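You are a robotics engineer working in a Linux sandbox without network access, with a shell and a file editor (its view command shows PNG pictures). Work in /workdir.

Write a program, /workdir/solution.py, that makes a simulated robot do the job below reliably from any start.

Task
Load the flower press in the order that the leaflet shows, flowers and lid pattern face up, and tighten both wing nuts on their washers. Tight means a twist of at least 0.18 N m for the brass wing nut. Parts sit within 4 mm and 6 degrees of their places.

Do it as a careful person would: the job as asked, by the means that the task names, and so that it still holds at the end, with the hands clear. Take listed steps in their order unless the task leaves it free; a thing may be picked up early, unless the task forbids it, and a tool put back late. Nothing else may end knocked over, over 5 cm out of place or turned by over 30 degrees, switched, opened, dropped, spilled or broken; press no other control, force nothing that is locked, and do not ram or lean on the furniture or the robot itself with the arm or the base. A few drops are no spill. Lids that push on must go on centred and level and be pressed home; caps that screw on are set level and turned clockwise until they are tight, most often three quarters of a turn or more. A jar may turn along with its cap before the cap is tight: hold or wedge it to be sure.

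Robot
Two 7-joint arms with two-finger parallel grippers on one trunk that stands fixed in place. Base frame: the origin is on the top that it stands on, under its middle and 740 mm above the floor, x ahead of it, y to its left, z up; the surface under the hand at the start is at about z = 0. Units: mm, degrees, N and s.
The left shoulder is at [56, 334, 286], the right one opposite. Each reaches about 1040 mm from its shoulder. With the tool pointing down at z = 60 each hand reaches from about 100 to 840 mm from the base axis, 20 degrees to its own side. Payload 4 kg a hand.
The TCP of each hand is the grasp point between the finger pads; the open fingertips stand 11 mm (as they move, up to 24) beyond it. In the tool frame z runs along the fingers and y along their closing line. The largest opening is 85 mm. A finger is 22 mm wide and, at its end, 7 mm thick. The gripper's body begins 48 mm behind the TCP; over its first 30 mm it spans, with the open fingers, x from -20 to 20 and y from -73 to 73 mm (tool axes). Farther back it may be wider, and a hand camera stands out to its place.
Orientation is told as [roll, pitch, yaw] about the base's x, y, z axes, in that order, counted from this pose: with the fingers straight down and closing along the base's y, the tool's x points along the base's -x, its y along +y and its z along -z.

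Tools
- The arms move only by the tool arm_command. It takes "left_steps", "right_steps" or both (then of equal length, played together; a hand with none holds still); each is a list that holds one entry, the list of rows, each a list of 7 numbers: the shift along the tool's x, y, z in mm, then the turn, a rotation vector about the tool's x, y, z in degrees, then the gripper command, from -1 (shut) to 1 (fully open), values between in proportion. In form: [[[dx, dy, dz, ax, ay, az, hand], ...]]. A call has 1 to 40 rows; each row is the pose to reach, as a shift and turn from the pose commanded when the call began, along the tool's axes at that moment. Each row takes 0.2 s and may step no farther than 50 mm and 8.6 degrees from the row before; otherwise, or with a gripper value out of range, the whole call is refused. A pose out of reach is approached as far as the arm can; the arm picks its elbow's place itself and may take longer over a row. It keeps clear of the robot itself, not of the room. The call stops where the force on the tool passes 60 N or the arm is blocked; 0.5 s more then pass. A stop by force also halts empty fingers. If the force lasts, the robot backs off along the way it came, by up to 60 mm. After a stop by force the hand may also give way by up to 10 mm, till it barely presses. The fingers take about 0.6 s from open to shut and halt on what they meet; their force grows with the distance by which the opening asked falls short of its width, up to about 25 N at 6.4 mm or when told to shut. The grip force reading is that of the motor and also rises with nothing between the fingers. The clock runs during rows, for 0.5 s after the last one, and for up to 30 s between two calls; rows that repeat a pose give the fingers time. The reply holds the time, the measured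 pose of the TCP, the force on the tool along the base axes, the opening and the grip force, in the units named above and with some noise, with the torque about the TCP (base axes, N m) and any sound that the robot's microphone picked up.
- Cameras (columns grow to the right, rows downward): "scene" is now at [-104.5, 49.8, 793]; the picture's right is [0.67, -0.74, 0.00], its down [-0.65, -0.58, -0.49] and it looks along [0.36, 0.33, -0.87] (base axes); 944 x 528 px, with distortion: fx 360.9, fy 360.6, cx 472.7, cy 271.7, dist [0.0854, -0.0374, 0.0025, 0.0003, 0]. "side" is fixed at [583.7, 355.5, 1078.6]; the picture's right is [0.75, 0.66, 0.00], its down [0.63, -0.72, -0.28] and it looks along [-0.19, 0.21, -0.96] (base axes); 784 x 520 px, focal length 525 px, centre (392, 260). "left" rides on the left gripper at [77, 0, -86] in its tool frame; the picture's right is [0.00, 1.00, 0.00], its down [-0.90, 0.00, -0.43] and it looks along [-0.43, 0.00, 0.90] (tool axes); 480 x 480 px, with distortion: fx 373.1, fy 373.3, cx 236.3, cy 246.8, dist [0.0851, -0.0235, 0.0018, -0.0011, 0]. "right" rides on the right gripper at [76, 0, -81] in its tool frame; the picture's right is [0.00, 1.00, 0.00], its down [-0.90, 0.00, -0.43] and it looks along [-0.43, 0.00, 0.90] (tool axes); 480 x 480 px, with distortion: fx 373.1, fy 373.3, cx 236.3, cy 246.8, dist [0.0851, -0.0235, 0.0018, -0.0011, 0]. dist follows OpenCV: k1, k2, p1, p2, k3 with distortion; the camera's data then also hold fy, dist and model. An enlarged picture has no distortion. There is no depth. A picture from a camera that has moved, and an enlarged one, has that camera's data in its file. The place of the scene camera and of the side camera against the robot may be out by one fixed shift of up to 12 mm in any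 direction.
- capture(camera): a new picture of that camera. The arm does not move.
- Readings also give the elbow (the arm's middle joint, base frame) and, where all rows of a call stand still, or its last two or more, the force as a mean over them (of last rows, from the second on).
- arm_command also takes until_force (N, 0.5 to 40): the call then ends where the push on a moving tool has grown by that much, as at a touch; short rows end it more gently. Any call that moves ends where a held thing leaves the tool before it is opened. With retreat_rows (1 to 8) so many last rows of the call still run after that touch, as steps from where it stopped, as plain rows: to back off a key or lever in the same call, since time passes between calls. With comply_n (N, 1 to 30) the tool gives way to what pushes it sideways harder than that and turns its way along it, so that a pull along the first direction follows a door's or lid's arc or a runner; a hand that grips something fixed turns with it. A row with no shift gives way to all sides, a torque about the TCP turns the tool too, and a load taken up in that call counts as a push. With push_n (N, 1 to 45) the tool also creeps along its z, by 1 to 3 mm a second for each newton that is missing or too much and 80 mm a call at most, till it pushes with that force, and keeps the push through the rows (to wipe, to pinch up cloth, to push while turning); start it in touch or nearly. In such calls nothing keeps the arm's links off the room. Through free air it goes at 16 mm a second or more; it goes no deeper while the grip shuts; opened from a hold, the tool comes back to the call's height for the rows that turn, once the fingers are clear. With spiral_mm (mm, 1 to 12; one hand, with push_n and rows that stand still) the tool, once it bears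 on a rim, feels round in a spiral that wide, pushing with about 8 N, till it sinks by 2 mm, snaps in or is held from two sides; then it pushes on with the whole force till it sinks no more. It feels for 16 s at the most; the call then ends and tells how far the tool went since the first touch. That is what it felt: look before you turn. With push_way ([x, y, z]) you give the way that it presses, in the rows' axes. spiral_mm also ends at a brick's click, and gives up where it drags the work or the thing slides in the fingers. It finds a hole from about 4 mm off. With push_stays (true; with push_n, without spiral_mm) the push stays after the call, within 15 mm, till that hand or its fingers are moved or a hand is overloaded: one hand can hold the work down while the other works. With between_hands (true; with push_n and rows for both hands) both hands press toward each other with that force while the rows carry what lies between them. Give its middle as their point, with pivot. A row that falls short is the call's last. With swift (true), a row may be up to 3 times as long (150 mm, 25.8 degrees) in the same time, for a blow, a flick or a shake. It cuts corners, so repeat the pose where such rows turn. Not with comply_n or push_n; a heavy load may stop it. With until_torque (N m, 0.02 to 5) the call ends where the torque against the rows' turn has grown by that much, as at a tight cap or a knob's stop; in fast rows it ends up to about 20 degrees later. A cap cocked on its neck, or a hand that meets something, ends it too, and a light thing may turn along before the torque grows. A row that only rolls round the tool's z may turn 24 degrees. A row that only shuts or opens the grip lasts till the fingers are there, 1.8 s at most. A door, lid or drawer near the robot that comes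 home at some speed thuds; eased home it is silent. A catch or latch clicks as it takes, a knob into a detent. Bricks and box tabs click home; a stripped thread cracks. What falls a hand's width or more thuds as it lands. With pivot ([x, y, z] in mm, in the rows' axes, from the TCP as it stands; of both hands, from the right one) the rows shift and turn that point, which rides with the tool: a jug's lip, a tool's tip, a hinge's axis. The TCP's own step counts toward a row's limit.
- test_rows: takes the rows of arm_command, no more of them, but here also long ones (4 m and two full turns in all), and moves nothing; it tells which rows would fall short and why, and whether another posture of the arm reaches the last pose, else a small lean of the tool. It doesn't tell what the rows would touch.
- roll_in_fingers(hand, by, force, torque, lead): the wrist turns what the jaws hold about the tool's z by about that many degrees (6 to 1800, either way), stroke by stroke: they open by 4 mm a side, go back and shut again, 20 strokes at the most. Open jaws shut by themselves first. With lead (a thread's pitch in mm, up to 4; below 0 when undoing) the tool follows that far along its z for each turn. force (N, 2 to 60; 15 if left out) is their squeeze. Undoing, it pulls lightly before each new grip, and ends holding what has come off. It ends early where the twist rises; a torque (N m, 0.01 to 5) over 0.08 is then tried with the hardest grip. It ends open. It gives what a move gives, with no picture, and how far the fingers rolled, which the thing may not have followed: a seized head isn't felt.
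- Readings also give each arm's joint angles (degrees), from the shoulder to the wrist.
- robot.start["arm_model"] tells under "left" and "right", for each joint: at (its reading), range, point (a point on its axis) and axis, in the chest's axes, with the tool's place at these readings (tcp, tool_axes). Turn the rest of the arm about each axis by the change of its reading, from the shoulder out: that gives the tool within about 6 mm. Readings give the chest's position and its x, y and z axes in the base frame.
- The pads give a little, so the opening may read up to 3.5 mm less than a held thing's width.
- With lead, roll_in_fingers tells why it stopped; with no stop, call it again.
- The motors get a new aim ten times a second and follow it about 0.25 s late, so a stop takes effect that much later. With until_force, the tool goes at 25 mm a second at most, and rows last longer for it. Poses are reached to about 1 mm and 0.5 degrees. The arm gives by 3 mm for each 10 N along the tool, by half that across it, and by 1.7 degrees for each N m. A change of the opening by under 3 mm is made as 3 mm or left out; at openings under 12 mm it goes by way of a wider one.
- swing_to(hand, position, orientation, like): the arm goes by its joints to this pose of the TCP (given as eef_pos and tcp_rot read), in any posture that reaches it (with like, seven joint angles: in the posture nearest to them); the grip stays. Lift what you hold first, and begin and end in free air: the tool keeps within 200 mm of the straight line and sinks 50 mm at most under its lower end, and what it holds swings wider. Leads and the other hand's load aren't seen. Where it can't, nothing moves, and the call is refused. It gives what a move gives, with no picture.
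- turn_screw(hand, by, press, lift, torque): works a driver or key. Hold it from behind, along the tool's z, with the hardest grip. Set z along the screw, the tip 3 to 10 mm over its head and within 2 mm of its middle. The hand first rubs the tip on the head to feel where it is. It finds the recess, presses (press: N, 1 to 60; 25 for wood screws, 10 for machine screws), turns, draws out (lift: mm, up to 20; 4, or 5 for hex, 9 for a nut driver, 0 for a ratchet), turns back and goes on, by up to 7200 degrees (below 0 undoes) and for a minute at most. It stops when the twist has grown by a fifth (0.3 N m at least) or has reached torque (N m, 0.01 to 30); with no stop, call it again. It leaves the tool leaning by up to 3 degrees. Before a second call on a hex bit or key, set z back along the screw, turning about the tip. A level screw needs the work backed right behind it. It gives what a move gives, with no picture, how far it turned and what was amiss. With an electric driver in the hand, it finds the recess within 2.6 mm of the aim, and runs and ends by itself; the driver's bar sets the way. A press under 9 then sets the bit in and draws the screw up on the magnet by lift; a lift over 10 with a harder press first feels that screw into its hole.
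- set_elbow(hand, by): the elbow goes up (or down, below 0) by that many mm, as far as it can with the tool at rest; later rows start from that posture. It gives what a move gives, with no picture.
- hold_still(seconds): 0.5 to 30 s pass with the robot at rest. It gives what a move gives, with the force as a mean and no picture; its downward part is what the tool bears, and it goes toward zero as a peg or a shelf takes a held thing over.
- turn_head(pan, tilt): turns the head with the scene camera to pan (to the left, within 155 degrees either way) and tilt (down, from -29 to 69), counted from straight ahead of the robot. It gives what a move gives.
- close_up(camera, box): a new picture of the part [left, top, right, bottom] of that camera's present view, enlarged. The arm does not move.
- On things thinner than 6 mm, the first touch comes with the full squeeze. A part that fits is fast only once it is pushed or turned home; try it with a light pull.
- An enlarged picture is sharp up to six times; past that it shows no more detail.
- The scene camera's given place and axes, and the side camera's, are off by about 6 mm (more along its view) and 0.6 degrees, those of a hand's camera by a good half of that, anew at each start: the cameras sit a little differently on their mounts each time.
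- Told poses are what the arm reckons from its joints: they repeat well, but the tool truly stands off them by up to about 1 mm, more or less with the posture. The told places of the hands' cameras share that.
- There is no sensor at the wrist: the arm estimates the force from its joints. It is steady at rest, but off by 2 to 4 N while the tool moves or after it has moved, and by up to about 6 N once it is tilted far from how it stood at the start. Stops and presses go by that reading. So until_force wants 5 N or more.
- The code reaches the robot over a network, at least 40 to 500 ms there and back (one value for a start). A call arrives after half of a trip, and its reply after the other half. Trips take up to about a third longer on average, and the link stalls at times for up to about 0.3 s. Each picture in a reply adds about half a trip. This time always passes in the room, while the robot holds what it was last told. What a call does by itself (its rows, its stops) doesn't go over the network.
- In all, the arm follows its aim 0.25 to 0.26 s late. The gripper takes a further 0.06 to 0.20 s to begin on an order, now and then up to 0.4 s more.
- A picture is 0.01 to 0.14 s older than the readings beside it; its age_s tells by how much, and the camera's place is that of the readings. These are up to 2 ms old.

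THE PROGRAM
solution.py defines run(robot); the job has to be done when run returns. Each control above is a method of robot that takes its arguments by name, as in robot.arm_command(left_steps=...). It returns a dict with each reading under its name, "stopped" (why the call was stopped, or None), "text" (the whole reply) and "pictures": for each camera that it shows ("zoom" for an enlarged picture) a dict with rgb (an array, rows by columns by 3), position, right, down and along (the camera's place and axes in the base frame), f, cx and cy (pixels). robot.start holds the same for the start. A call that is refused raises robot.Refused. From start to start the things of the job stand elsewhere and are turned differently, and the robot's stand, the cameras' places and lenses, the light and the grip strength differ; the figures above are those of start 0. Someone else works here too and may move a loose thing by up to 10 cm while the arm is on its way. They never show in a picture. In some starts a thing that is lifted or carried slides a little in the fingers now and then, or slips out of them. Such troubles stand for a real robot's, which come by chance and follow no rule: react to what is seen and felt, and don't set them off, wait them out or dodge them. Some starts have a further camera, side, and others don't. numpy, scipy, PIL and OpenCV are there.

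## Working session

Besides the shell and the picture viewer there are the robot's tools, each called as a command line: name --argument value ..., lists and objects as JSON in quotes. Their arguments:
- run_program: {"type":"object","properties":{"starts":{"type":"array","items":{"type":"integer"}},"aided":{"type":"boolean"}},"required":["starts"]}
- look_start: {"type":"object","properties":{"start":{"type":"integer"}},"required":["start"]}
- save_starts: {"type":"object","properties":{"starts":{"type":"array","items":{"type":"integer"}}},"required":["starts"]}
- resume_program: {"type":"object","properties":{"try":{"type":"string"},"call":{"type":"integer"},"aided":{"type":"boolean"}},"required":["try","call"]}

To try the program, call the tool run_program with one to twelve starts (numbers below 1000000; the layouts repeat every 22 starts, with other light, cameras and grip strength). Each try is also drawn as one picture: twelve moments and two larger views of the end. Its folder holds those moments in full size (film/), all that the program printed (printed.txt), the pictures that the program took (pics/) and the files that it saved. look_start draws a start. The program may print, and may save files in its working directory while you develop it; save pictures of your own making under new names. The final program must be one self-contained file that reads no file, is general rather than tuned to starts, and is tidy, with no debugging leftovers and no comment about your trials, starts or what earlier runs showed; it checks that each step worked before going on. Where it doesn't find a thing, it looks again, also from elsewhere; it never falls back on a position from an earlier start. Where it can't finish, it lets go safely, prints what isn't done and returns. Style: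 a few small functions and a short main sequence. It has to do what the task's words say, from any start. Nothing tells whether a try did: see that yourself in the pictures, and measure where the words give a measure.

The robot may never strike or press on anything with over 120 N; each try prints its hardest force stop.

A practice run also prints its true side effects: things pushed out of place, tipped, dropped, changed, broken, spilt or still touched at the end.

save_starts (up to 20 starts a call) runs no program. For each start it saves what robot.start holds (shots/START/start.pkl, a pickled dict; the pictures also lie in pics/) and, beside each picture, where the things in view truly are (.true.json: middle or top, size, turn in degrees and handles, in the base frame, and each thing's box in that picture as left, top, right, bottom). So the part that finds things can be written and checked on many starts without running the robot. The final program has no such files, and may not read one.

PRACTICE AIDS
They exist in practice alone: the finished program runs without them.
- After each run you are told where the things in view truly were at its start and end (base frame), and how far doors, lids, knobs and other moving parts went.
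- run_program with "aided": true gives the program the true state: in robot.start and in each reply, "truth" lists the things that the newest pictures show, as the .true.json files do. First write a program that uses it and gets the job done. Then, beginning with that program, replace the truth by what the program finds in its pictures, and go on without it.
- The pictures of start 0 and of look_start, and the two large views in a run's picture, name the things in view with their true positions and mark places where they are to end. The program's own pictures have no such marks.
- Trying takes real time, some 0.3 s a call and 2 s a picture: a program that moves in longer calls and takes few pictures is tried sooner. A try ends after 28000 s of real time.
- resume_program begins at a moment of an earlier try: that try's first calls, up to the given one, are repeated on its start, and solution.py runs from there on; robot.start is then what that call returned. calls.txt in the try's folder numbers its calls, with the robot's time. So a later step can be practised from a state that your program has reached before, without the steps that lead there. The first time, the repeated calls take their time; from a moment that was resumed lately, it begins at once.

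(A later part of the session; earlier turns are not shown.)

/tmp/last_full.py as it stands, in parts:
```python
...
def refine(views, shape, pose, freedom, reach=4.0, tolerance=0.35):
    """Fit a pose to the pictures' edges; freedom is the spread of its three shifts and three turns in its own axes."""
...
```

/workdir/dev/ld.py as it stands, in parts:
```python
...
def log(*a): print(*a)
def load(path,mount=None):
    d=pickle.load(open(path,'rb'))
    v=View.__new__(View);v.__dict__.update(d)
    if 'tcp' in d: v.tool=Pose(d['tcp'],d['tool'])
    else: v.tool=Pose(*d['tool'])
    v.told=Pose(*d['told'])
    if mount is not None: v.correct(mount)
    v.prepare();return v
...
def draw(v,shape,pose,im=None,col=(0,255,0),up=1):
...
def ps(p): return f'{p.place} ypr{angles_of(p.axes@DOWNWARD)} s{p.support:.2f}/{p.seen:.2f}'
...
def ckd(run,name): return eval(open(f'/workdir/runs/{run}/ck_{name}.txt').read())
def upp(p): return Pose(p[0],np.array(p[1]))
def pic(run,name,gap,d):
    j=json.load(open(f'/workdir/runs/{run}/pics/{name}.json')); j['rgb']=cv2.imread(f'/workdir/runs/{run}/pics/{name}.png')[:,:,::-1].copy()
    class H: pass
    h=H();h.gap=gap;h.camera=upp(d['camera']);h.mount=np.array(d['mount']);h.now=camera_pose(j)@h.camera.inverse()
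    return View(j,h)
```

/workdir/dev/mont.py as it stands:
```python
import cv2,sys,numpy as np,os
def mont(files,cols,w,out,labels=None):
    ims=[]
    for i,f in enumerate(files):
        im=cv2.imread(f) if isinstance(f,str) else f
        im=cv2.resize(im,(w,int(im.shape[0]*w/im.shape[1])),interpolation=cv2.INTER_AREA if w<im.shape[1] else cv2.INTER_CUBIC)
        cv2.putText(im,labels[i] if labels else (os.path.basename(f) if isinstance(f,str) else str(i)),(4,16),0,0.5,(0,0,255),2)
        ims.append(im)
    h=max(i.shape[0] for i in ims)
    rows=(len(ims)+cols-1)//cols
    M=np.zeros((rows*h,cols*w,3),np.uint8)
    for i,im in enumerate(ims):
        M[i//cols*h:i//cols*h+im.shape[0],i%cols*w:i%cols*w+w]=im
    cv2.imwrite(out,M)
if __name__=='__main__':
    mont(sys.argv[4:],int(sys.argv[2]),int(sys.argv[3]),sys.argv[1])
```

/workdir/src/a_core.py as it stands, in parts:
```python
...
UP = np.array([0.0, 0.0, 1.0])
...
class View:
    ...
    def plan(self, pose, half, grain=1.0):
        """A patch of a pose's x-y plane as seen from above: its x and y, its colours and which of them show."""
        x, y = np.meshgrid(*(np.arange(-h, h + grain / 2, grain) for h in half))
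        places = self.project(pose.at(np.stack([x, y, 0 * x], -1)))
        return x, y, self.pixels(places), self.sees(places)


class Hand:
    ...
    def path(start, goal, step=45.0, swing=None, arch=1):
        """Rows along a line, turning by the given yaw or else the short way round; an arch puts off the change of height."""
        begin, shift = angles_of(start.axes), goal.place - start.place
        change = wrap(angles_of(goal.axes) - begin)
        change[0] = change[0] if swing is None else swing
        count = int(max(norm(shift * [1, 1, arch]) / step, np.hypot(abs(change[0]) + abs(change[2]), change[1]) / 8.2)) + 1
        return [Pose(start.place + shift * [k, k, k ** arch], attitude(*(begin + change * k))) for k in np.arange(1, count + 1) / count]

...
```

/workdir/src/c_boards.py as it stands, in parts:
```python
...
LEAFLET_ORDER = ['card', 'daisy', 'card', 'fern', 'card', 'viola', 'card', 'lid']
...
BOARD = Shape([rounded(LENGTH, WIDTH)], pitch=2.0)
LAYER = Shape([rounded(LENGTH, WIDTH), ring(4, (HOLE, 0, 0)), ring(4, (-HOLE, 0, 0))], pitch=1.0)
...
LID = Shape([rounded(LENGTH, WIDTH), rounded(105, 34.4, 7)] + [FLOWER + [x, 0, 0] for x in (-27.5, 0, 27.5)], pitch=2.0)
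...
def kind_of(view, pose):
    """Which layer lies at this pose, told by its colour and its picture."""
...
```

run_program --starts '[0,6,7,13,18,19,20,81]'

```text
start 0: the program ran to its end; ended at 1019 s after 700 calls; force stops 0; side effects: none; picture: runs/039_start0/film.png
truly, at the start (base frame, mm): flower press base middle [422.0, 599.0, 33.0], turned 111.0 degrees; corrugated card layer middle [643.0, 649.0, 14.0], turned -176.0 degrees; blue daisy blotter middle [179.0, 503.0, 14.0], turned 175.0 degrees; corrugated card layer middle [185.0, 586.0, 14.0], turned 175.0 degrees; cream fern blotter middle [648.0, 566.0, 14.0], turned -176.0 degrees; corrugated card layer middle [653.0, 483.0, 14.0], turned -176.0 degrees; pink viola blotter middle [192.0, 669.0, 14.0], turned 175.0 degrees; corrugated card layer middle [172.0, 421.0, 14.0], turned 175.0 degrees; wooden press lid middle [658.0, 400.0, 17.0], turned -176.0 degrees; steel washer middle [457.0, 402.0, 16.0], turned 170.0 degrees; steel washer middle [408.0, 411.0, 16.0], turned 170.0 degrees; brass wing nut middle [350.0, 379.0, 6.0], turned -67.0 degrees; brass wing nut middle [342.0, 650.0, 6.0], turned 93.0 degrees; flower press leaflet middle [451.0, 209.0, 133.0], turned 173.0 degrees; ribbed drying rack middle [182.0, 545.0, 6.0], turned 175.0 degrees; white tray middle [580.0, -35.0, 12.0], turned 0.0 degrees
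truly, at the end (base frame, mm): flower press base middle [423.0, 599.0, 33.0], turned 111.0 degrees; corrugated card layer middle [422.0, 599.0, 25.0], turned -69.0 degrees; blue daisy blotter middle [424.0, 600.0, 21.0], turned -69.0 degrees; corrugated card layer middle [422.0, 599.0, 40.0], turned 111.0 degrees; cream fern blotter middle [423.0, 599.0, 29.0], turned 111.0 degrees; corrugated card layer middle [422.0, 599.0, 18.0], turned -69.0 degrees; pink viola blotter middle [423.0, 600.0, 36.0], turned -69.0 degrees; corrugated card layer middle [423.0, 600.0, 33.0], turned -70.0 degrees; wooden press lid middle [422.0, 600.0, 47.0], turned -69.0 degrees; steel washer middle [457.0, 402.0, 16.0], turned 170.0 degrees; steel washer middle [448.0, 533.0, 63.0], turned -165.0 degrees; brass wing nut middle [350.0, 379.0, 6.0], turned -67.0 degrees; brass wing nut middle [342.0, 650.0, 6.0], turned 93.0 degrees; flower press leaflet middle [451.0, 209.0, 133.0], turned 173.0 degrees; hardware block middle [433.0, 407.0, 8.0], turned 170.0 degrees; ribbed drying rack middle [182.0, 545.0, 6.0], turned 175.0 degrees
truly, parts that move: pink mailer left inner wall turns from 90 (shut) to 0 (open) degrees: 0 at the start, 0 to 0 on the way, 0 at the end; pink mailer left wall top turns from 90 (shut) to 0 (open) degrees: 0 at the start, 0 to 0 on the way, 0 at the end; pink mailer front wall turns from 90 (shut) to 0 (open) degrees: 0 at the start, 0 to 0 on the way, 0 at the end; pink mailer left front ear turns from 90 (shut) to 0 (open) degrees: -0 at the start, -0 to -0 on the way, -0 at the end
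Trying again: the part has slipped out of the fingers.
Trying again: the part has slipped out of the fingers.
Trying again: the part has slipped out of the fingers.
Trying again: not all that is needed can be seen.
Trying again: not all that is needed can be seen.
Trying again: not all that is needed can be seen.
Trying again: not all that is needed can be seen.
Trying again: not all that is needed can be seen.
Trying again: not all that is needed can be seen.
Trying again: not all that is needed can be seen.
Trying again: not all that is needed can be seen.

start 6: the program ran to its end; ended at 321 s after 178 calls; force stops 0; side effects: none; picture: runs/039_start6/film.png
truly, at the start (base frame, mm): flower press base middle [407.0, 576.0, 33.0], turned 26.0 degrees; corrugated card layer middle [655.0, 653.0, 14.0], turned 178.0 degrees; blue daisy blotter middle [197.0, 476.0, 14.0], turned -176.0 degrees; corrugated card layer middle [191.0, 559.0, 14.0], turned -176.0 degrees; cream fern blotter middle [652.0, 571.0, 14.0], turned 178.0 degrees; corrugated card layer middle [649.0, 488.0, 14.0], turned 178.0 degrees; pink viola blotter middle [185.0, 642.0, 14.0], turned -176.0 degrees; corrugated card layer middle [203.0, 393.0, 14.0], turned -176.0 degrees; wooden press lid middle [646.0, 405.0, 17.0], turned 178.0 degrees; steel washer middle [442.0, 373.0, 16.0], turned -178.0 degrees; steel washer middle [392.0, 372.0, 16.0], turned -178.0 degrees; brass wing nut middle [346.0, 681.0, 6.0], turned 143.0 degrees; brass wing nut middle [408.0, 471.0, 6.0], turned -153.0 degrees; flower press leaflet middle [355.0, 213.0, 133.0], turned -177.0 degrees; white tray middle [580.0, -35.0, 12.0], turned 0.0 degrees; pressing block middle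 [290.0, -200.0, 18.0], turned 20.0 degrees
truly, at the end (base frame, mm): flower press base middle [407.0, 575.0, 33.0], turned 26.0 degrees; corrugated card layer middle [444.0, 654.0, 2.0], turned -154.0 degrees; blue daisy blotter middle [407.0, 574.0, 22.0], turned -154.0 degrees; corrugated card layer middle [191.0, 559.0, 14.0], turned -176.0 degrees; cream fern blotter middle [652.0, 571.0, 14.0], turned 178.0 degrees; corrugated card layer middle [407.0, 575.0, 18.0], turned -154.0 degrees; pink viola blotter middle [185.0, 642.0, 14.0], turned -176.0 degrees; corrugated card layer middle [203.0, 393.0, 14.0], turned -176.0 degrees; wooden press lid middle [646.0, 405.0, 17.0], turned 178.0 degrees; steel washer middle [442.0, 373.0, 16.0], turned -178.0 degrees; steel washer middle [392.0, 372.0, 16.0], turned -178.0 degrees; brass wing nut middle [346.0, 681.0, 6.0], turned 143.0 degrees; brass wing nut middle [408.0, 471.0, 6.0], turned -153.0 degrees; flower press leaflet middle [355.0, 213.0, 133.0], turned -177.0 degrees; ribbed drying rack middle [194.0, 518.0, 6.0], turned -176.0 degrees; hardware block middle [417.0, 372.0, 8.0], turned -178.0 degrees
Trying again: the part has slipped out of the fingers.
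Trying again: the part has slipped out of the fingers.
Trying again: the card layer is not where it was.
Trying again: the card layer is not where it was.
Trying again: the card layer is not where it was.
Trying again: the card layer is not where it was.
Trying again: the card layer is not where it was.
Trying again: the card layer is not where it was.
Trying again: the card layer is not where it was.

start 7: the program ran to its end; ended at 1775 s after 1205 calls; force stops 0; side effects: none; picture: runs/039_start7/film.png
truly, at the start (base frame, mm): flower press base middle [421.0, 593.0, 33.0], turned 125.0 degrees; corrugated card layer middle [643.0, 671.0, 14.0], turned 180.0 degrees; blue daisy blotter middle [164.0, 508.0, 14.0], turned 173.0 degrees; corrugated card layer middle [173.0, 591.0, 14.0], turned 173.0 degrees; cream fern blotter middle [642.0, 588.0, 14.0], turned 180.0 degrees; corrugated card layer middle [641.0, 505.0, 14.0], turned 180.0 degrees; pink viola blotter middle [183.0, 673.0, 14.0], turned 173.0 degrees; corrugated card layer middle [154.0, 426.0, 14.0], turned 173.0 degrees; wooden press lid middle [641.0, 422.0, 17.0], turned 180.0 degrees; steel washer middle [445.0, 402.0, 16.0], turned -180.0 degrees; steel washer middle [395.0, 402.0, 16.0], turned -180.0 degrees; brass wing nut middle [402.0, 453.0, 6.0], turned 165.0 degrees; brass wing nut middle [427.0, 713.0, 6.0], turned -13.0 degrees; flower press leaflet middle [404.0, 219.0, 133.0], turned 168.0 degrees; white tray middle [580.0, -35.0, 12.0], turned 0.0 degrees; ribbed drying rack middle [168.0, 549.0, 6.0], turned 173.0 degrees
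truly, at the end (base frame, mm): flower press base middle [419.0, 592.0, 33.0], turned 122.0 degrees; corrugated card layer middle [418.0, 592.0, 25.0], turned 122.0 degrees; blue daisy blotter middle [419.0, 592.0, 22.0], turned -58.0 degrees; corrugated card layer middle [418.0, 591.0, 33.0], turned -58.0 degrees; cream fern blotter middle [418.0, 592.0, 29.0], turned -58.0 degrees; corrugated card layer middle [418.0, 592.0, 18.0], turned 122.0 degrees; pink viola blotter middle [419.0, 592.0, 37.0], turned 122.0 degrees; corrugated card layer middle [419.0, 592.0, 41.0], turned -58.0 degrees; wooden press lid middle [420.0, 591.0, 48.0], turned 122.0 degrees; steel washer middle [457.0, 530.0, 54.0], turned 177.0 degrees; steel washer middle [381.0, 654.0, 54.0], turned -74.0 degrees; brass wing nut middle [381.0, 654.0, 64.0], turned 35.0 degrees; brass wing nut middle [458.0, 530.0, 64.0], turned 19.0 degrees; flower press leaflet middle [404.0, 219.0, 133.0], turned 168.0 degrees; hardware block middle [418.0, 405.0, 8.0], turned 180.0 degrees; white tray middle [580.0, -35.0, 12.0], turned 0.0 degrees
truly, parts that move: pink mailer left inner wall turns from 90 (shut) to 0 (open) degrees: 0 at the start, 0 to 0 on the way, 0 at the end
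Trying again: the part has slipped out of the fingers.
Trying again: the part has slipped out of the fingers.
Trying again: the part has slipped out of the fingers.
Trying again: the part has slipped out of the fingers.
Trying again: the fingers closed on nothing.
Trying again: the part has slipped out of the fingers.
Trying again: the nut does not lie as it is laid.
Trying again: the nut is not where it was.
A wing nut is tight at 0.40 N m.
Trying again: the part has slipped out of the fingers.
A wing nut is tight at 0.38 N m.

start 13: the program ran to its end; ended at 811 s after 623 calls; force stops 0; side effects: none; picture: runs/039_start13/film.png
truly, at the start (base frame, mm): flower press base middle [403.0, 606.0, 33.0], turned 44.0 degrees; corrugated card layer middle [632.0, 664.0, 14.0], turned -174.0 degrees; blue daisy blotter middle [173.0, 513.0, 14.0], turned -177.0 degrees; corrugated card layer middle [168.0, 595.0, 14.0], turned -177.0 degrees; cream fern blotter middle [641.0, 582.0, 14.0], turned -174.0 degrees; corrugated card layer middle [649.0, 499.0, 14.0], turned -174.0 degrees; pink viola blotter middle [163.0, 678.0, 14.0], turned -177.0 degrees; corrugated card layer middle [178.0, 430.0, 14.0], turned -177.0 degrees; wooden press lid middle [657.0, 416.0, 17.0], turned -174.0 degrees; steel washer middle [466.0, 397.0, 16.0], turned -176.0 degrees; steel washer middle [416.0, 394.0, 16.0], turned -176.0 degrees; brass wing nut middle [475.0, 491.0, 6.0], turned -55.0 degrees; brass wing nut middle [517.0, 559.0, 6.0], turned 90.0 degrees; flower press leaflet middle [401.0, 232.0, 133.0], turned -178.0 degrees; pink mailer left front ear middle [-117.0, 654.0, 2.0], turned to -0.0 degrees (shut 90.0, open 0.0); white tray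 middle [580.0, -35.0, 12.0], turned 0.0 degrees
truly, at the end (base frame, mm): 
truly, parts that move: pink mailer left front ear turns from 90 (shut) to 0 (open) degrees: -0 at the start, -0 to -0 on the way, -0 at the end; pink mailer left inner wall turns from 90 (shut) to 0 (open) degrees: 0 at the start, 0 to 0 on the way, 0 at the end; pink mailer left wall top turns from 90 (shut) to 0 (open) degrees: 0 at the start, 0 to 0 on the way, 0 at the end
Trying again: the part has slipped out of the fingers.
Trying again: the part has slipped out of the fingers.
Trying again: the lid layer is not where it was.
Trying again: the part has slipped out of the fingers.
Trying again: the part has slipped out of the fingers.
Trying again: the fingers met something beside the part.
Trying again: the fingers met something beside the part.
Trying again: the fingers met something beside the part.
Trying again: the fingers met something beside the part.
Trying again: the fingers met something beside the part.
Trying again: the fingers met something beside the part.
Trying again: the fingers closed on nothing.
Trying again: the fingers met something beside the part.

start 18: the program ran to its end; ended at 821 s after 482 calls; force stops 0; side effects: none; picture: runs/039_start18/film.png
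truly, at the start (base frame, mm): flower press base middle [420.0, 508.0, 33.0], turned 180.0 degrees; corrugated card layer middle [633.0, 672.0, 14.0], turned -175.0 degrees; blue daisy blotter middle [215.0, 493.0, 14.0], turned 179.0 degrees; corrugated card layer middle [216.0, 576.0, 14.0], turned 179.0 degrees; cream fern blotter middle [639.0, 590.0, 14.0], turned -175.0 degrees; corrugated card layer middle [646.0, 507.0, 14.0], turned -175.0 degrees; pink viola blotter middle [218.0, 659.0, 14.0], turned 179.0 degrees; corrugated card layer middle [213.0, 410.0, 14.0], turned 179.0 degrees; wooden press lid middle [653.0, 424.0, 17.0], turned -175.0 degrees; steel washer middle [454.0, 379.0, 16.0], turned 178.0 degrees; steel washer middle [404.0, 381.0, 16.0], turned 178.0 degrees; brass wing nut middle [473.0, 447.0, 6.0], turned 149.0 degrees; brass wing nut middle [471.0, 595.0, 6.0], turned -68.0 degrees; flower press leaflet middle [457.0, 209.0, 133.0], turned 173.0 degrees; ribbed drying rack middle [643.0, 548.0, 6.0], turned -175.0 degrees; hardware block middle [429.0, 380.0, 8.0], turned 178.0 degrees
truly, at the end (base frame, mm): flower press base middle [420.0, 509.0, 33.0], turned 180.0 degrees; corrugated card layer middle [421.0, 506.0, 53.0], turned -178.0 degrees; blue daisy blotter middle [420.0, 508.0, 21.0], turned 179.0 degrees; corrugated card layer middle [420.0, 509.0, 25.0], turned 180.0 degrees; cream fern blotter middle [421.0, 508.0, 29.0], turned 179.0 degrees; corrugated card layer middle [420.0, 509.0, 18.0], turned 179.0 degrees; pink viola blotter middle [421.0, 475.0, 31.0], turned 87.0 degrees; corrugated card layer middle [420.0, 510.0, 33.0], turned 180.0 degrees; wooden press lid middle [422.0, 507.0, 61.0], turned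 -178.0 degrees; steel washer middle [425.0, 372.0, 9.0], turned 153.0 degrees; steel washer middle [405.0, 379.0, 16.0], turned 178.0 degrees; brass wing nut middle [473.0, 447.0, 6.0], turned 149.0 degrees; brass wing nut middle [471.0, 595.0, 6.0], turned -68.0 degrees; flower press leaflet middle [457.0, 209.0, 133.0], turned 173.0 degrees; hardware block middle [429.0, 380.0, 8.0], turned 178.0 degrees; white tray middle [580.0, -35.0, 12.0], turned 0.0 degrees
truly, parts that move: pink mailer left inner wall turns from 90 (shut) to 0 (open) degrees: 0 at the start, 0 to 0 on the way, 0 at the end
Trying again: the part has slipped out of the fingers.
Trying again: the part has slipped out of the fingers.
Trying again: not all that is needed can be seen.
Trying again: not all that is needed can be seen.
Trying again: not all that is needed can be seen.
Trying again: not all that is needed can be seen.
Trying again: not all that is needed can be seen.
Trying again: not all that is needed can be seen.
Trying again: not all that is needed can be seen.
Trying again: not all that is needed can be seen.

start 19: the program ran to its end; ended at 1595 s after 1138 calls; force stops 0; side effects: none; picture: runs/039_start19/film.png
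truly, at the start (base frame, mm): flower press base middle [422.0, 491.0, 33.0], turned 167.0 degrees; corrugated card layer middle [642.0, 655.0, 14.0], turned 177.0 degrees; blue daisy blotter middle [199.0, 494.0, 14.0], turned -172.0 degrees; corrugated card layer middle [187.0, 576.0, 14.0], turned -172.0 degrees; cream fern blotter middle [637.0, 572.0, 14.0], turned 177.0 degrees; corrugated card layer middle [633.0, 489.0, 14.0], turned 177.0 degrees; pink viola blotter middle [176.0, 659.0, 14.0], turned -172.0 degrees; corrugated card layer middle [210.0, 412.0, 14.0], turned -172.0 degrees; wooden press lid middle [628.0, 406.0, 17.0], turned 177.0 degrees; steel washer middle [445.0, 402.0, 16.0], turned -180.0 degrees; steel washer middle [395.0, 402.0, 16.0], turned -180.0 degrees; brass wing nut middle [371.0, 636.0, 6.0], turned 81.0 degrees; brass wing nut middle [416.0, 571.0, 6.0], turned 5.0 degrees; flower press leaflet middle [400.0, 217.0, 133.0], turned 173.0 degrees; white tray middle [580.0, -35.0, 12.0], turned 0.0 degrees; pressing block middle [290.0, -200.0, 18.0], turned 20.0 degrees
truly, at the end (base frame, mm): flower press base middle [420.0, 490.0, 33.0], turned 164.0 degrees; corrugated card layer middle [420.0, 489.0, 25.0], turned 164.0 degrees; blue daisy blotter middle [419.0, 489.0, 22.0], turned 164.0 degrees; corrugated card layer middle [421.0, 490.0, 33.0], turned -16.0 degrees; cream fern blotter middle [421.0, 490.0, 29.0], turned -16.0 degrees; corrugated card layer middle [420.0, 490.0, 18.0], turned -16.0 degrees; pink viola blotter middle [421.0, 490.0, 37.0], turned 164.0 degrees; corrugated card layer middle [421.0, 490.0, 41.0], turned 164.0 degrees; wooden press lid middle [421.0, 490.0, 48.0], turned -16.0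 degrees; steel washer middle [491.0, 471.0, 54.0], turned -85.0 degrees; steel washer middle [351.0, 510.0, 54.0], turned -1.0 degrees; brass wing nut middle [350.0, 510.0, 64.0], turned 34.0 degrees; brass wing nut middle [490.0, 470.0, 64.0], turned 46.0 degrees; flower press leaflet middle [400.0, 217.0, 133.0], turned 173.0 degrees; hardware block middle [421.0, 403.0, 8.0], turned -180.0 degrees; white tray middle [580.0, -35.0, 12.0], turned 0.0 degrees
truly, parts that move: pink mailer left inner wall turns from 90 (shut) to 0 (open) degrees: 0 at the start, 0 to 0 on the way, 0 at the end
Trying again: the part has slipped out of the fingers.
Trying again: the part has slipped out of the fingers.
Trying again: the part has slipped out of the fingers.
Trying again: the fingers closed on nothing.
Trying again: the part has slipped out of the fingers.
Trying again: the part has slipped out of the fingers.
Trying again: the part has slipped out of the fingers.
Trying again: the part has slipped out of the fingers.
Trying again: the part has slipped out of the fingers.
Trying again: the fingers met something beside the part.
Trying again: the fingers met something beside the part.
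Trying again: the part has slipped out of the fingers.
Trying again: the part has slipped out of the fingers.
Trying again: the part has slipped out of the fingers.
A wing nut is tight at 0.41 N m.
Trying again: the part has slipped out of the fingers.
A wing nut is tight at 0.46 N m.

start 20: the program ran to its end; ended at 1827 s after 1196 calls; force stops 0; side effects: none; picture: runs/039_start20/film.png
truly, at the start (base frame, mm): flower press base middle [430.0, 541.0, 33.0], turned -60.0 degrees; corrugated card layer middle [654.0, 613.0, 14.0], turned 175.0 degrees; blue daisy blotter middle [202.0, 479.0, 14.0], turned -177.0 degrees; corrugated card layer middle [199.0, 562.0, 14.0], turned -177.0 degrees; cream fern blotter middle [647.0, 530.0, 14.0], turned 175.0 degrees; corrugated card layer middle [641.0, 448.0, 14.0], turned 175.0 degrees; pink viola blotter middle [195.0, 645.0, 14.0], turned -177.0 degrees; corrugated card layer middle [206.0, 396.0, 14.0], turned -177.0 degrees; wooden press lid middle [634.0, 365.0, 17.0], turned 175.0 degrees; steel washer middle [441.0, 381.0, 16.0], turned -179.0 degrees; steel washer middle [391.0, 380.0, 16.0], turned -179.0 degrees; brass wing nut middle [401.0, 673.0, 6.0], turned -141.0 degrees; brass wing nut middle [531.0, 617.0, 6.0], turned -96.0 degrees; flower press leaflet middle [540.0, 216.0, 133.0], turned -180.0 degrees; white tray middle [580.0, -35.0, 12.0], turned 0.0 degrees; hardware block middle [416.0, 380.0, 8.0], turned -179.0 degrees
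truly, at the end (base frame, mm): flower press base middle [431.0, 540.0, 33.0], turned -63.0 degrees; corrugated card layer middle [431.0, 539.0, 25.0], turned -63.0 degrees; blue daisy blotter middle [431.0, 541.0, 22.0], turned 118.0 degrees; corrugated card layer middle [430.0, 541.0, 41.0], turned -63.0 degrees; cream fern blotter middle [431.0, 539.0, 29.0], turned -63.0 degrees; corrugated card layer middle [432.0, 540.0, 18.0], turned 117.0 degrees; pink viola blotter middle [431.0, 541.0, 37.0], turned 117.0 degrees; corrugated card layer middle [431.0, 540.0, 33.0], turned -63.0 degrees; wooden press lid middle [431.0, 540.0, 48.0], turned 117.0 degrees; steel washer middle [465.0, 476.0, 54.0], turned 178.0 degrees; steel washer middle [398.0, 605.0, 54.0], turned 140.0 degrees; brass wing nut middle [465.0, 476.0, 64.0], turned -146.0 degrees; brass wing nut middle [398.0, 605.0, 64.0], turned -154.0 degrees; flower press leaflet middle [540.0, 216.0, 133.0], turned -180.0 degrees; hardware block middle [411.0, 376.0, 8.0], turned -177.0 degrees; white tray middle [580.0, -35.0, 12.0], turned 0.0 degrees
truly, parts that move: pink mailer left inner wall turns from 90 (shut) to 0 (open) degrees: 0 at the start, 0 to 0 on the way, 0 at the end; pink mailer left wall top turns from 90 (shut) to 0 (open) degrees: 0 at the start, 0 to 0 on the way, 0 at the end
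Trying again: the part has slipped out of the fingers.
Trying again: the part has slipped out of the fingers.
Trying again: the part has slipped out of the fingers.
Trying again: the part has slipped out of the fingers.
Trying again: the fingers met something beside the part.
Trying again: the fingers closed on nothing.
Trying again: the fingers closed on nothing.
Trying again: the fingers closed on nothing.
Trying again: the part has slipped out of the fingers.
Trying again: the part has slipped out of the fingers.
Trying again: the part has slipped out of the fingers.
Trying again: the nut is not where it was.
Trying again: the nut is not where it was.
A wing nut is tight at 0.42 N m.
Trying again: the part has slipped out of the fingers.
A wing nut is tight at 0.43 N m.

start 81: the program ran to its end; ended at 873 s after 581 calls; force stops 0; side effects: none; picture: runs/039_start81/film.png
truly, at the start (base frame, mm): flower press base middle [610.0, -615.0, 33.0], turned -3.0 degrees; corrugated card layer middle [708.0, -764.0, 14.0], turned 97.0 degrees; blue daisy blotter middle [538.0, -328.0, 14.0], turned 91.0 degrees; corrugated card layer middle [621.0, -327.0, 14.0], turned 91.0 degrees; cream fern blotter middle [626.0, -774.0, 14.0], turned 97.0 degrees; corrugated card layer middle [543.0, -783.0, 14.0], turned 97.0 degrees; pink viola blotter middle [704.0, -326.0, 14.0], turned 91.0 degrees; corrugated card layer middle [455.0, -329.0, 14.0], turned 91.0 degrees; wooden press lid middle [461.0, -793.0, 17.0], turned 97.0 degrees; steel washer middle [426.0, -588.0, 16.0], turned 69.0 degrees; steel washer middle [443.0, -541.0, 16.0], turned 69.0 degrees; brass wing nut middle [677.0, -532.0, 6.0], turned -134.0 degrees; brass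 wing nut middle [574.0, -520.0, 6.0], turned -143.0 degrees; mailer leaflet middle [219.0, 70.0, 133.0], turned 90.0 degrees; pink mailer left lid wing middle [452.0, -26.0, 2.0], turned to 0.0 degrees (shut 90.0, open 0.0); pink mailer tuck flap middle [372.0, 80.0, 2.0], turned to -0.0 degrees (shut 90.0, open 0.0)
truly, at the end (base frame, mm): flower press base middle [610.0, -615.0, 33.0], turned -3.0 degrees; corrugated card layer middle [611.0, -615.0, 25.0], turned 177.0 degrees; blue daisy blotter middle [610.0, -614.0, 21.0], turned -3.0 degrees; corrugated card layer middle [610.0, -615.0, 18.0], turned -3.0 degrees; cream fern blotter middle [611.0, -614.0, 29.0], turned 177.0 degrees; corrugated card layer middle [611.0, -615.0, 33.0], turned 177.0 degrees; pink viola blotter middle [610.0, -615.0, 36.0], turned -3.0 degrees; corrugated card layer middle [610.0, -615.0, 40.0], turned -3.0 degrees; wooden press lid middle [610.0, -615.0, 47.0], turned -3.0 degrees; steel washer middle [426.0, -588.0, 16.0], turned 69.0 degrees; steel washer middle [571.0, -573.0, 1.0], turned -154.0 degrees; brass wing nut middle [677.0, -532.0, 6.0], turned -134.0 degrees; brass wing nut middle [570.0, -521.0, 6.0], turned -155.0 degrees; mailer leaflet middle [219.0, 70.0, 133.0], turned 90.0 degrees; pink mailer left lid wing middle [452.0, -26.0, 2.0], turned to 0.0 degrees (shut 90.0, open 0.0); pink mailer tuck flap middle [372.0, 80.0, 2.0], turned to -0.0 degrees (shut 90.0, open 0.0)
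truly, parts that move: pink mailer left lid wing turns from 90 (shut) to 0 (open) degrees: 0 at the start, 0 to 0 on the way, 0 at the end; pink mailer tuck flap turns from 90 (shut) to 0 (open) degrees: -0 at the start, -0 to -0 on the way, -0 at the end; pink mailer left inner wall turns from 90 (shut) to 0 (open) degrees: 0 at the start, 0 to 0 on the way, 0 at the end
Trying again: the part has slipped out of the fingers.
Trying again: the part has slipped out of the fingers.
Trying again: the part has slipped out of the fingers.
Trying again: the part has slipped out of the fingers.
Trying again: the part has slipped out of the fingers.
Trying again: the fingers closed on nothing.
Trying again: the fingers closed on nothing.
Trying again: the fingers closed on nothing.
Trying again: the fingers met something beside the part.
Trying again: the fingers closed on nothing.
Trying again: the fingers met something beside the part.
Trying again: the fingers closed on nothing.
Trying again: the fingers closed on nothing.
```

```bash
cd /workdir; c(){ sed 's/ypr//g; s/  */ /g; s/np.float64//g' | cut -c1-${1:-170}; }; echo == 18; grep -n -A60 'DONE load layer 5' runs/039_start18/log.txt | grep -v '  board' | c 150 | head -60
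```

```text
== 18
96:DONE load layer 5 (card) 228.0
97-layer viola [217.36 658.2 15.78] [-1.32 0.46 -0.12] s0.99/1.00 viola (6, 0, 0)
98-245s at grip [220.3 658.6 30.5] [-1.5 5.7 -0.2] err [-0.16 0.33 -0.43] gap 67.6 F [ 0.3 -3.3 0.6] T [0.4 0.05 0.07] q [-39 39 30 120 -26 30 -92] 
99-246s gripped [220.4 658.5 30.8] [-1.5 5.7 -0.2] err [-0.06 0.23 -0.13] gap 53.9 F [ 0.4 -3.3 0.9] T [0.41 0.06 0.08] q [-39 39 30 120 -26 30 -92] 
100-held [ 0.4 0.2 -0.36] [-0.12 0.15 -0.25] 0.99 0.52 53.9 0 0
101-bolts [419.91 507.62 0.29] [-0.37 0. 0. ] s0.00/0.00 [(0.92), (0.89)] 145.84
102-INJECT 0 [419.6, 483.2, 139.4]
103-TROUBLE the part has slipped out of the fingers 255.5 injected: the held thing left the tool
104-fallen [-0.78 0.81 34.93] [179.46 -0.73 0.39] s0.00/0.00 6
105-bolts [419.83 507.65 -0.1 ] [-0.36 0. 0. ] s0.00/0.00 [(0.89), (0.9)] 145.66
106-ON? viola viola
107-DONE load layer 6 (viola) 267.7
112-layer card [632.4 672.06 16.67] [ 4.36 -0.35 -0.23] s0.97/1.00 card (0, 180, 0)
113-288s at grip [632.1 671.7 30.6] [-175.7 0. -0.1] err [-0.26 -0.99 0. ] gap 68.4 F [-0.1 -2.9 0. ] T [0.39 0. 0.13] q [-32 64 -2 50 2 66 26] 
114-290s gripped [632.5 672.1 31.1] [-175.7 -0.3 0. ] err [ 0.14 -0.59 0.5 ] gap 53.9 F [-0.4 -2.5 0.5] T [ 0.32 -0.06 0.13] q [-32 65 -2 49 2 67 26] 
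115-held [-0.7 0.11 -0.06] [-0.22 -0.24 0.13] 0.99 0.58 53.9 0 0
116-bolts [419.83 507.43 0.09] [-0.35 0. 0. ] s0.00/0.00 [(0.88), (0.89)] 146.16
117-held [ 0. 0.03 -0.01] [-0.01 0.04 -0.16] 0.99 0.58 53.9 0 0
118-306s entered [420.2 507.3 72.6] [179.9 -0.5 -0.3] err [-0.31 -0.46 0.27] gap 53.9 F [ 0.4 -1.9 -0.9] T [ 0.15 -0.06 0.16] q [-30 33 -5 113 5 35 21
119-held [0.05 0.03 0.06] [-0.01 0.02 -0.27] 1.0 0.58 53.9 0 0
120-through [-0.46 0.06 58.08] [ 0.13 0.14 -0.1 ]
121-tip [-0.24 0.1 0. ] 0.93
122-308s down [420.9 507.8 59.5] [179.9 -0.5 -0.3] err [-0.03 0.1 0.36] gap 53.9 F [ 1.2 -2.1 0.6] T [0.27 0.06 0.14] q [-29 34 -5 113 6 33 21] 
123-bolts [419.72 507.65 0.21] [-0.34 0. 0. ] s0.00/0.00 [(0.88), (0.93)] 146.11
124-ON? card card
125-DONE load layer 7 (card) 312.3
126-layer lid [652.82 423.88 22.39] [ 4.34 -0.37 -0.15] s1.00/1.00 lid (0, 180, 0)
127-324s at grip [653.2 424.2 30.9] [-175.5 0.1 0.1] err [ 0.2 0.3 -0.13] gap 67.6 F [-0.9 -1.8 0.2] T [ 0.27 -0.18 0.13] q [-11 56 -4 71 4 54 2] 
128-326s gripped [653.3 424.2 31.4] [-175.8 0.1 0.1] err [0.3 0.3 0.37] gap 54.5 F [-0.6 -1.8 -0.4] T [ 0.28 -0.16 0.14] q [-11 56 -4 71 4 54 2] 
129-held [-0.1 0.34 -0.04] [ 0.16 -0.08 0.01] 1.0 0.5 54.5 0 0
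130-bolts [419.81 507.45 0.05] [-0.34 0. 0. ] s0.00/0.00 [(0.86), (0.92)] 145.86
131-held [ 0.02 -0.01 -0.01] [-0.03 0.02 -0.06] 0.93 0.49 53.9 0 0
132-342s entered [420.8 507.3 66.4] [179.5 0. 0. ] err [ 0.4 0.04 -0.55] gap 53.9 F [-1.2 -1. 0.1] T [ 0.14 -0.15 0.26] q [-30 33 -5 114 5 34 22] 
133-held [-0.07 0.06 -0.02] [-0.03 -0.06 -0.36] 1.0 0.49 53.9 0 0
134-through [ 0.31 -0.02 57.27] [ 0.1 0.11 -0.36]
135-tip [-0.21 0.22 0. ] 0.97
136-343s down [420.2 506.8 64.4] [179.5 0. 0. ] err [ 0.12 -0.42 0.16] gap 53.9 F [ 0.8 -0.6 0.4] T [0.12 0.16 0.25] q [-30 33 -5 114 5 33 22] 
137-bolts [419.55 507.75 0.19] [-0.4 0. 0. ] s0.00/0.00 [(0.93), (0.93)] 146.12
138-ON? lid lid
139-DONE load layer 8 (lid) 348.2
140-deck [428.59 378.27 8. ] [177.26 0. 0. ] s0.88/1.00
141-part? [392.22 505.9 52.6 ] [392.3 506.68 52.6 ] [0. 0. 0.] s0.37/1.00
142-part? [419.43 505.9 52.6 ] [419.38 506.46 52.6 ] [0. 0. 0.] s0.38/1.00
143-part? [447.54 505.9 52.6 ] [446.95 506.19 52.6 ] [0. 0. 0.] s0.37/1.00
144-part? [410.16 433.82 0. ] [414.03 436.28 6.45] [ 0.22 -44.88 -3.86] s0.47/1.00
145-part? [453.48 376.24 15. ] [453.29 377.36 15. ] [0. 0. 0.] s0.84/1.00
146-deck [429.24 378.42 8. ] [177.21 0. 0. ] s0.90/1.00
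147-part? [453.29 377.36 15. ] [453.93 377.84 15. ] [0. 0. 0.] s1.00/1.00
148-washer [454.16 378.36 15. ] [0. 0. 0.] s0.96/1.00 grip -90 0 on deck [24.89 1.15 7. ]
149-371s at grip [455. 378.6 37.9] [-92.8 0.1 -0.2] err [ 0.65 -0.41 2.6 ] gap 32.5 F [-1.2 -1.7 5.8] T [ 0.29 -0.01 0.15] q [-12 37 -7 115 9 29 -89] 
150-372s gripped [455.3 378.5 37.6] [-92.8 -0.3 0.1] err [ 0.95 -0.51 2.3 ] gap 20.0 F [-0.2 -2. 5. ] T [ 0.16 -0.04 0.13] q [-13 37 -7 115 9 28 -88] 
151-held [1.18 0.22 0.69] [ 0.17 -0.76 0.18] 0.98 0.63 20.0 0 0
152-INJECT 1 [428.0, 411.3, 113.5]
153-TROUBLE the part has slipped out of the fingers 378.0 injected: the held thing left the tool
154-bolts [418.73 505.83 2.31] [1.69 0. 0. ] s0.00/0.00 [(0.48), (0.91)] 147.87
155-top [414. 502.87 31.41] [2.47 0. 0. ] s0.70/1.00
156-bolts [417.34 505.13 5.69] [2.9 0. 0. ] s0.00/0.00 [(0.46), (0.88)] 151.12
```

View /workdir/runs/039_start18/film.png

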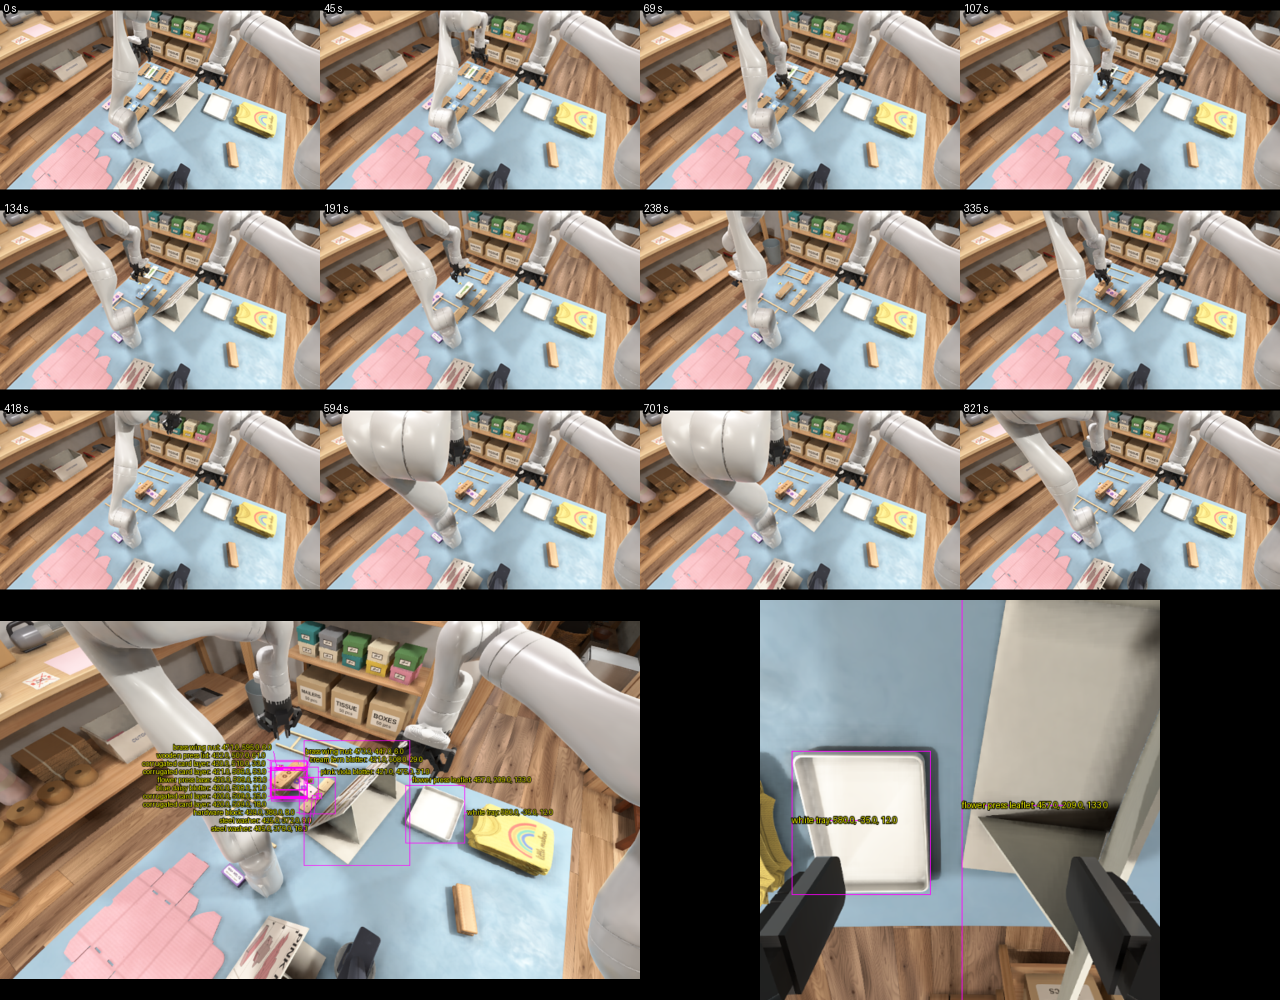

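```bash
cd /workdir && ls runs/039_start18/*.pkl; cat > dev/t55.py <<'E'
exec(open('dev/ld.py').read())
f=sorted(glob.glob('runs/039_start18/v*fallen.pkl'))[0]
v=load(f);im=None
for b in v.boards:
    b=upp(b);r=refine([v],BOARD,b,(.1,.1,.1,0,0,0),1,.8);print(ps(r),kind_of(v,b));im=draw(v,BOARD,b,im,up=2)
cv2.imwrite('view/a.png',im[200:700,200:760])
rows={}
for run in sorted(os.path.basename(r) for r in glob.glob('runs/03[24679]_*')):
  calls=[l.split() for l in open(f'runs/{run}/calls.txt') if l[0].isdigit()]
  caps=[float(c[1]) for c in calls if c[3]=='capture']
  for k,kind in enumerate(LEAFLET_ORDER):
    if not os.path.exists(f'runs/{run}/ck_left{13-k}.txt'): continue
    d=ckd(run,f'left{13-k}'); press=upp(d['bench']['press'][1]); top=d['bench']['top'][1]
    fs=sorted(glob.glob(f'runs/{run}/pics/*_{d["side"]}.json'),key=lambda f:int(os.path.basename(f).split('_')[0]));fs=fs[len(fs)-len(caps):]
    f=[f for f,t in zip(fs,caps) if t<d['time']][-1]
    v=pic(run,os.path.basename(f)[:-5],68,d)
    x,y,c,shows=v.plan(press+UP*top,(86,24))
    logs=np.log(c+8);border=shows&(np.abs(y)>20)
    br=logs[...,2]-logs[...,0]
    z=[np.median(br[border&(np.abs(x-a)<12)]) for a in range(-72,73,24)]
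    fit=refine([v],LAYER if kind!='lid' else LID,press+UP*top,(1.5,1.5,0,0,0,1),2,0.6)
    fit2=refine([v],BOARD,press+UP*top,(1.5,1.5,0,0,0,1),2,0.6)
    rows.setdefault(kind,[]).append((round(np.ptp(z),2),round(fit2.support,2),round(fit.support,2),run))
for k,v in rows.items():
    print(k,len(v),'spread',[(a[0].item(),a[3][:3]+a[3][9:]) for a in sorted(v)[-5:]],'\n    low board',[(float(a[1]),a[3][:3]+a[3][9:]) for a in sorted(v,key=lambda a:a[1])[:5]])
E
python dev/t55.py | sed 's/  */ /g'
```

```text
runs/039_start18/v001_heldbad.pkl
runs/039_start18/v002_fallen.pkl
runs/039_start18/v003_tipbad.pkl
runs/039_start18/v004_tipbad.pkl
runs/039_start18/v005_tipbad.pkl
runs/039_start18/v006_tipbad.pkl
runs/039_start18/v007_tipbad.pkl
runs/039_start18/v008_tipbad.pkl
runs/039_start18/v009_tipbad.pkl
runs/039_start18/v010_tipbad.pkl
runs/039_start18/v011_tipbad.pkl
runs/039_start18/v012_tipbad.pkl
runs/039_start18/v013_tipbad.pkl
runs/039_start18/v014_tipbad.pkl
runs/039_start18/v015_tipbad.pkl
runs/039_start18/v016_tipbad.pkl
runs/039_start18/v017_tipbad.pkl
runs/039_start18/v018_tipbad.pkl
runs/039_start18/v019_tipbad.pkl
runs/039_start18/v020_tipbad.pkl
runs/039_start18/v021_tipbad.pkl
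runs/039_start18/v022_tipbad.pkl
[419.56 474.57 37.75] ypr[ 86.35 -12.4 0.36] s1.00/1.00 viola
[419.56 474.57 37.76] ypr[ 86.35 -12.4 0.37] s1.00/1.00 viola
[419.56 474.57 37.75] ypr[ 86.35 -12.4 0.37] s1.00/1.00 viola
[419.56 474.57 37.76] ypr[ 86.35 -12.4 0.37] s1.00/1.00 viola
[419.1 508.44 35.19] ypr[-0.91 0.64 -0.3 ] s0.78/1.00 viola
[419.13 508.44 35.22] ypr[179.09 -0.73 0.39] s0.78/1.00 viola
card 125 spread [(0.07000000029802322, '0321'), (0.07000000029802322, '03621'), (0.07000000029802322, '03913'), (0.07999999821186066, '0321'), (0.07999999821186066, '0377')] 
 low board [(0.35, '03720'), (0.57, '0370'), (0.63, '0370'), (0.73, '0321'), (0.76, '0323')]
daisy 33 spread [(0.05999999865889549, '03713'), (0.09000000357627869, '03718'), (0.10000000149011612, '0322'), (0.10000000149011612, '03413'), (0.15000000596046448, '03913')] 
 low board [(0.88, '03981'), (0.89, '03781'), (0.91, '0322'), (0.96, '0324'), (0.96, '03420')]
fern 31 spread [(0.14000000059604645, '03781'), (0.14000000059604645, '03412'), (0.15000000596046448, '03211'), (0.17000000178813934, '03918'), (0.17000000178813934, '03621')] 
 low board [(0.96, '0368'), (0.97, '03211'), (0.97, '0323'), (0.97, '03412'), (0.97, '03419')]
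viola 31 spread [(0.11999999731779099, '03781'), (0.11999999731779099, '03913'), (0.15000000596046448, '03413'), (0.1599999964237213, '03621'), (0.4099999964237213, '03918')] 
 low board [(0.6, '03918'), (0.88, '0324'), (0.88, '03621'), (0.93, '0397'), (0.96, '03210')]
lid 30 spread [(0.15000000596046448, '0377'), (0.20000000298023224, '03913'), (0.20999999344348907, '03211'), (0.20999999344348907, '0397'), (0.23000000417232513, '03621')] 
 low board [(0.75, '03719'), (0.8, '0324'), (0.8, '03919'), (0.82, '03621'), (0.86, '03918')]
```

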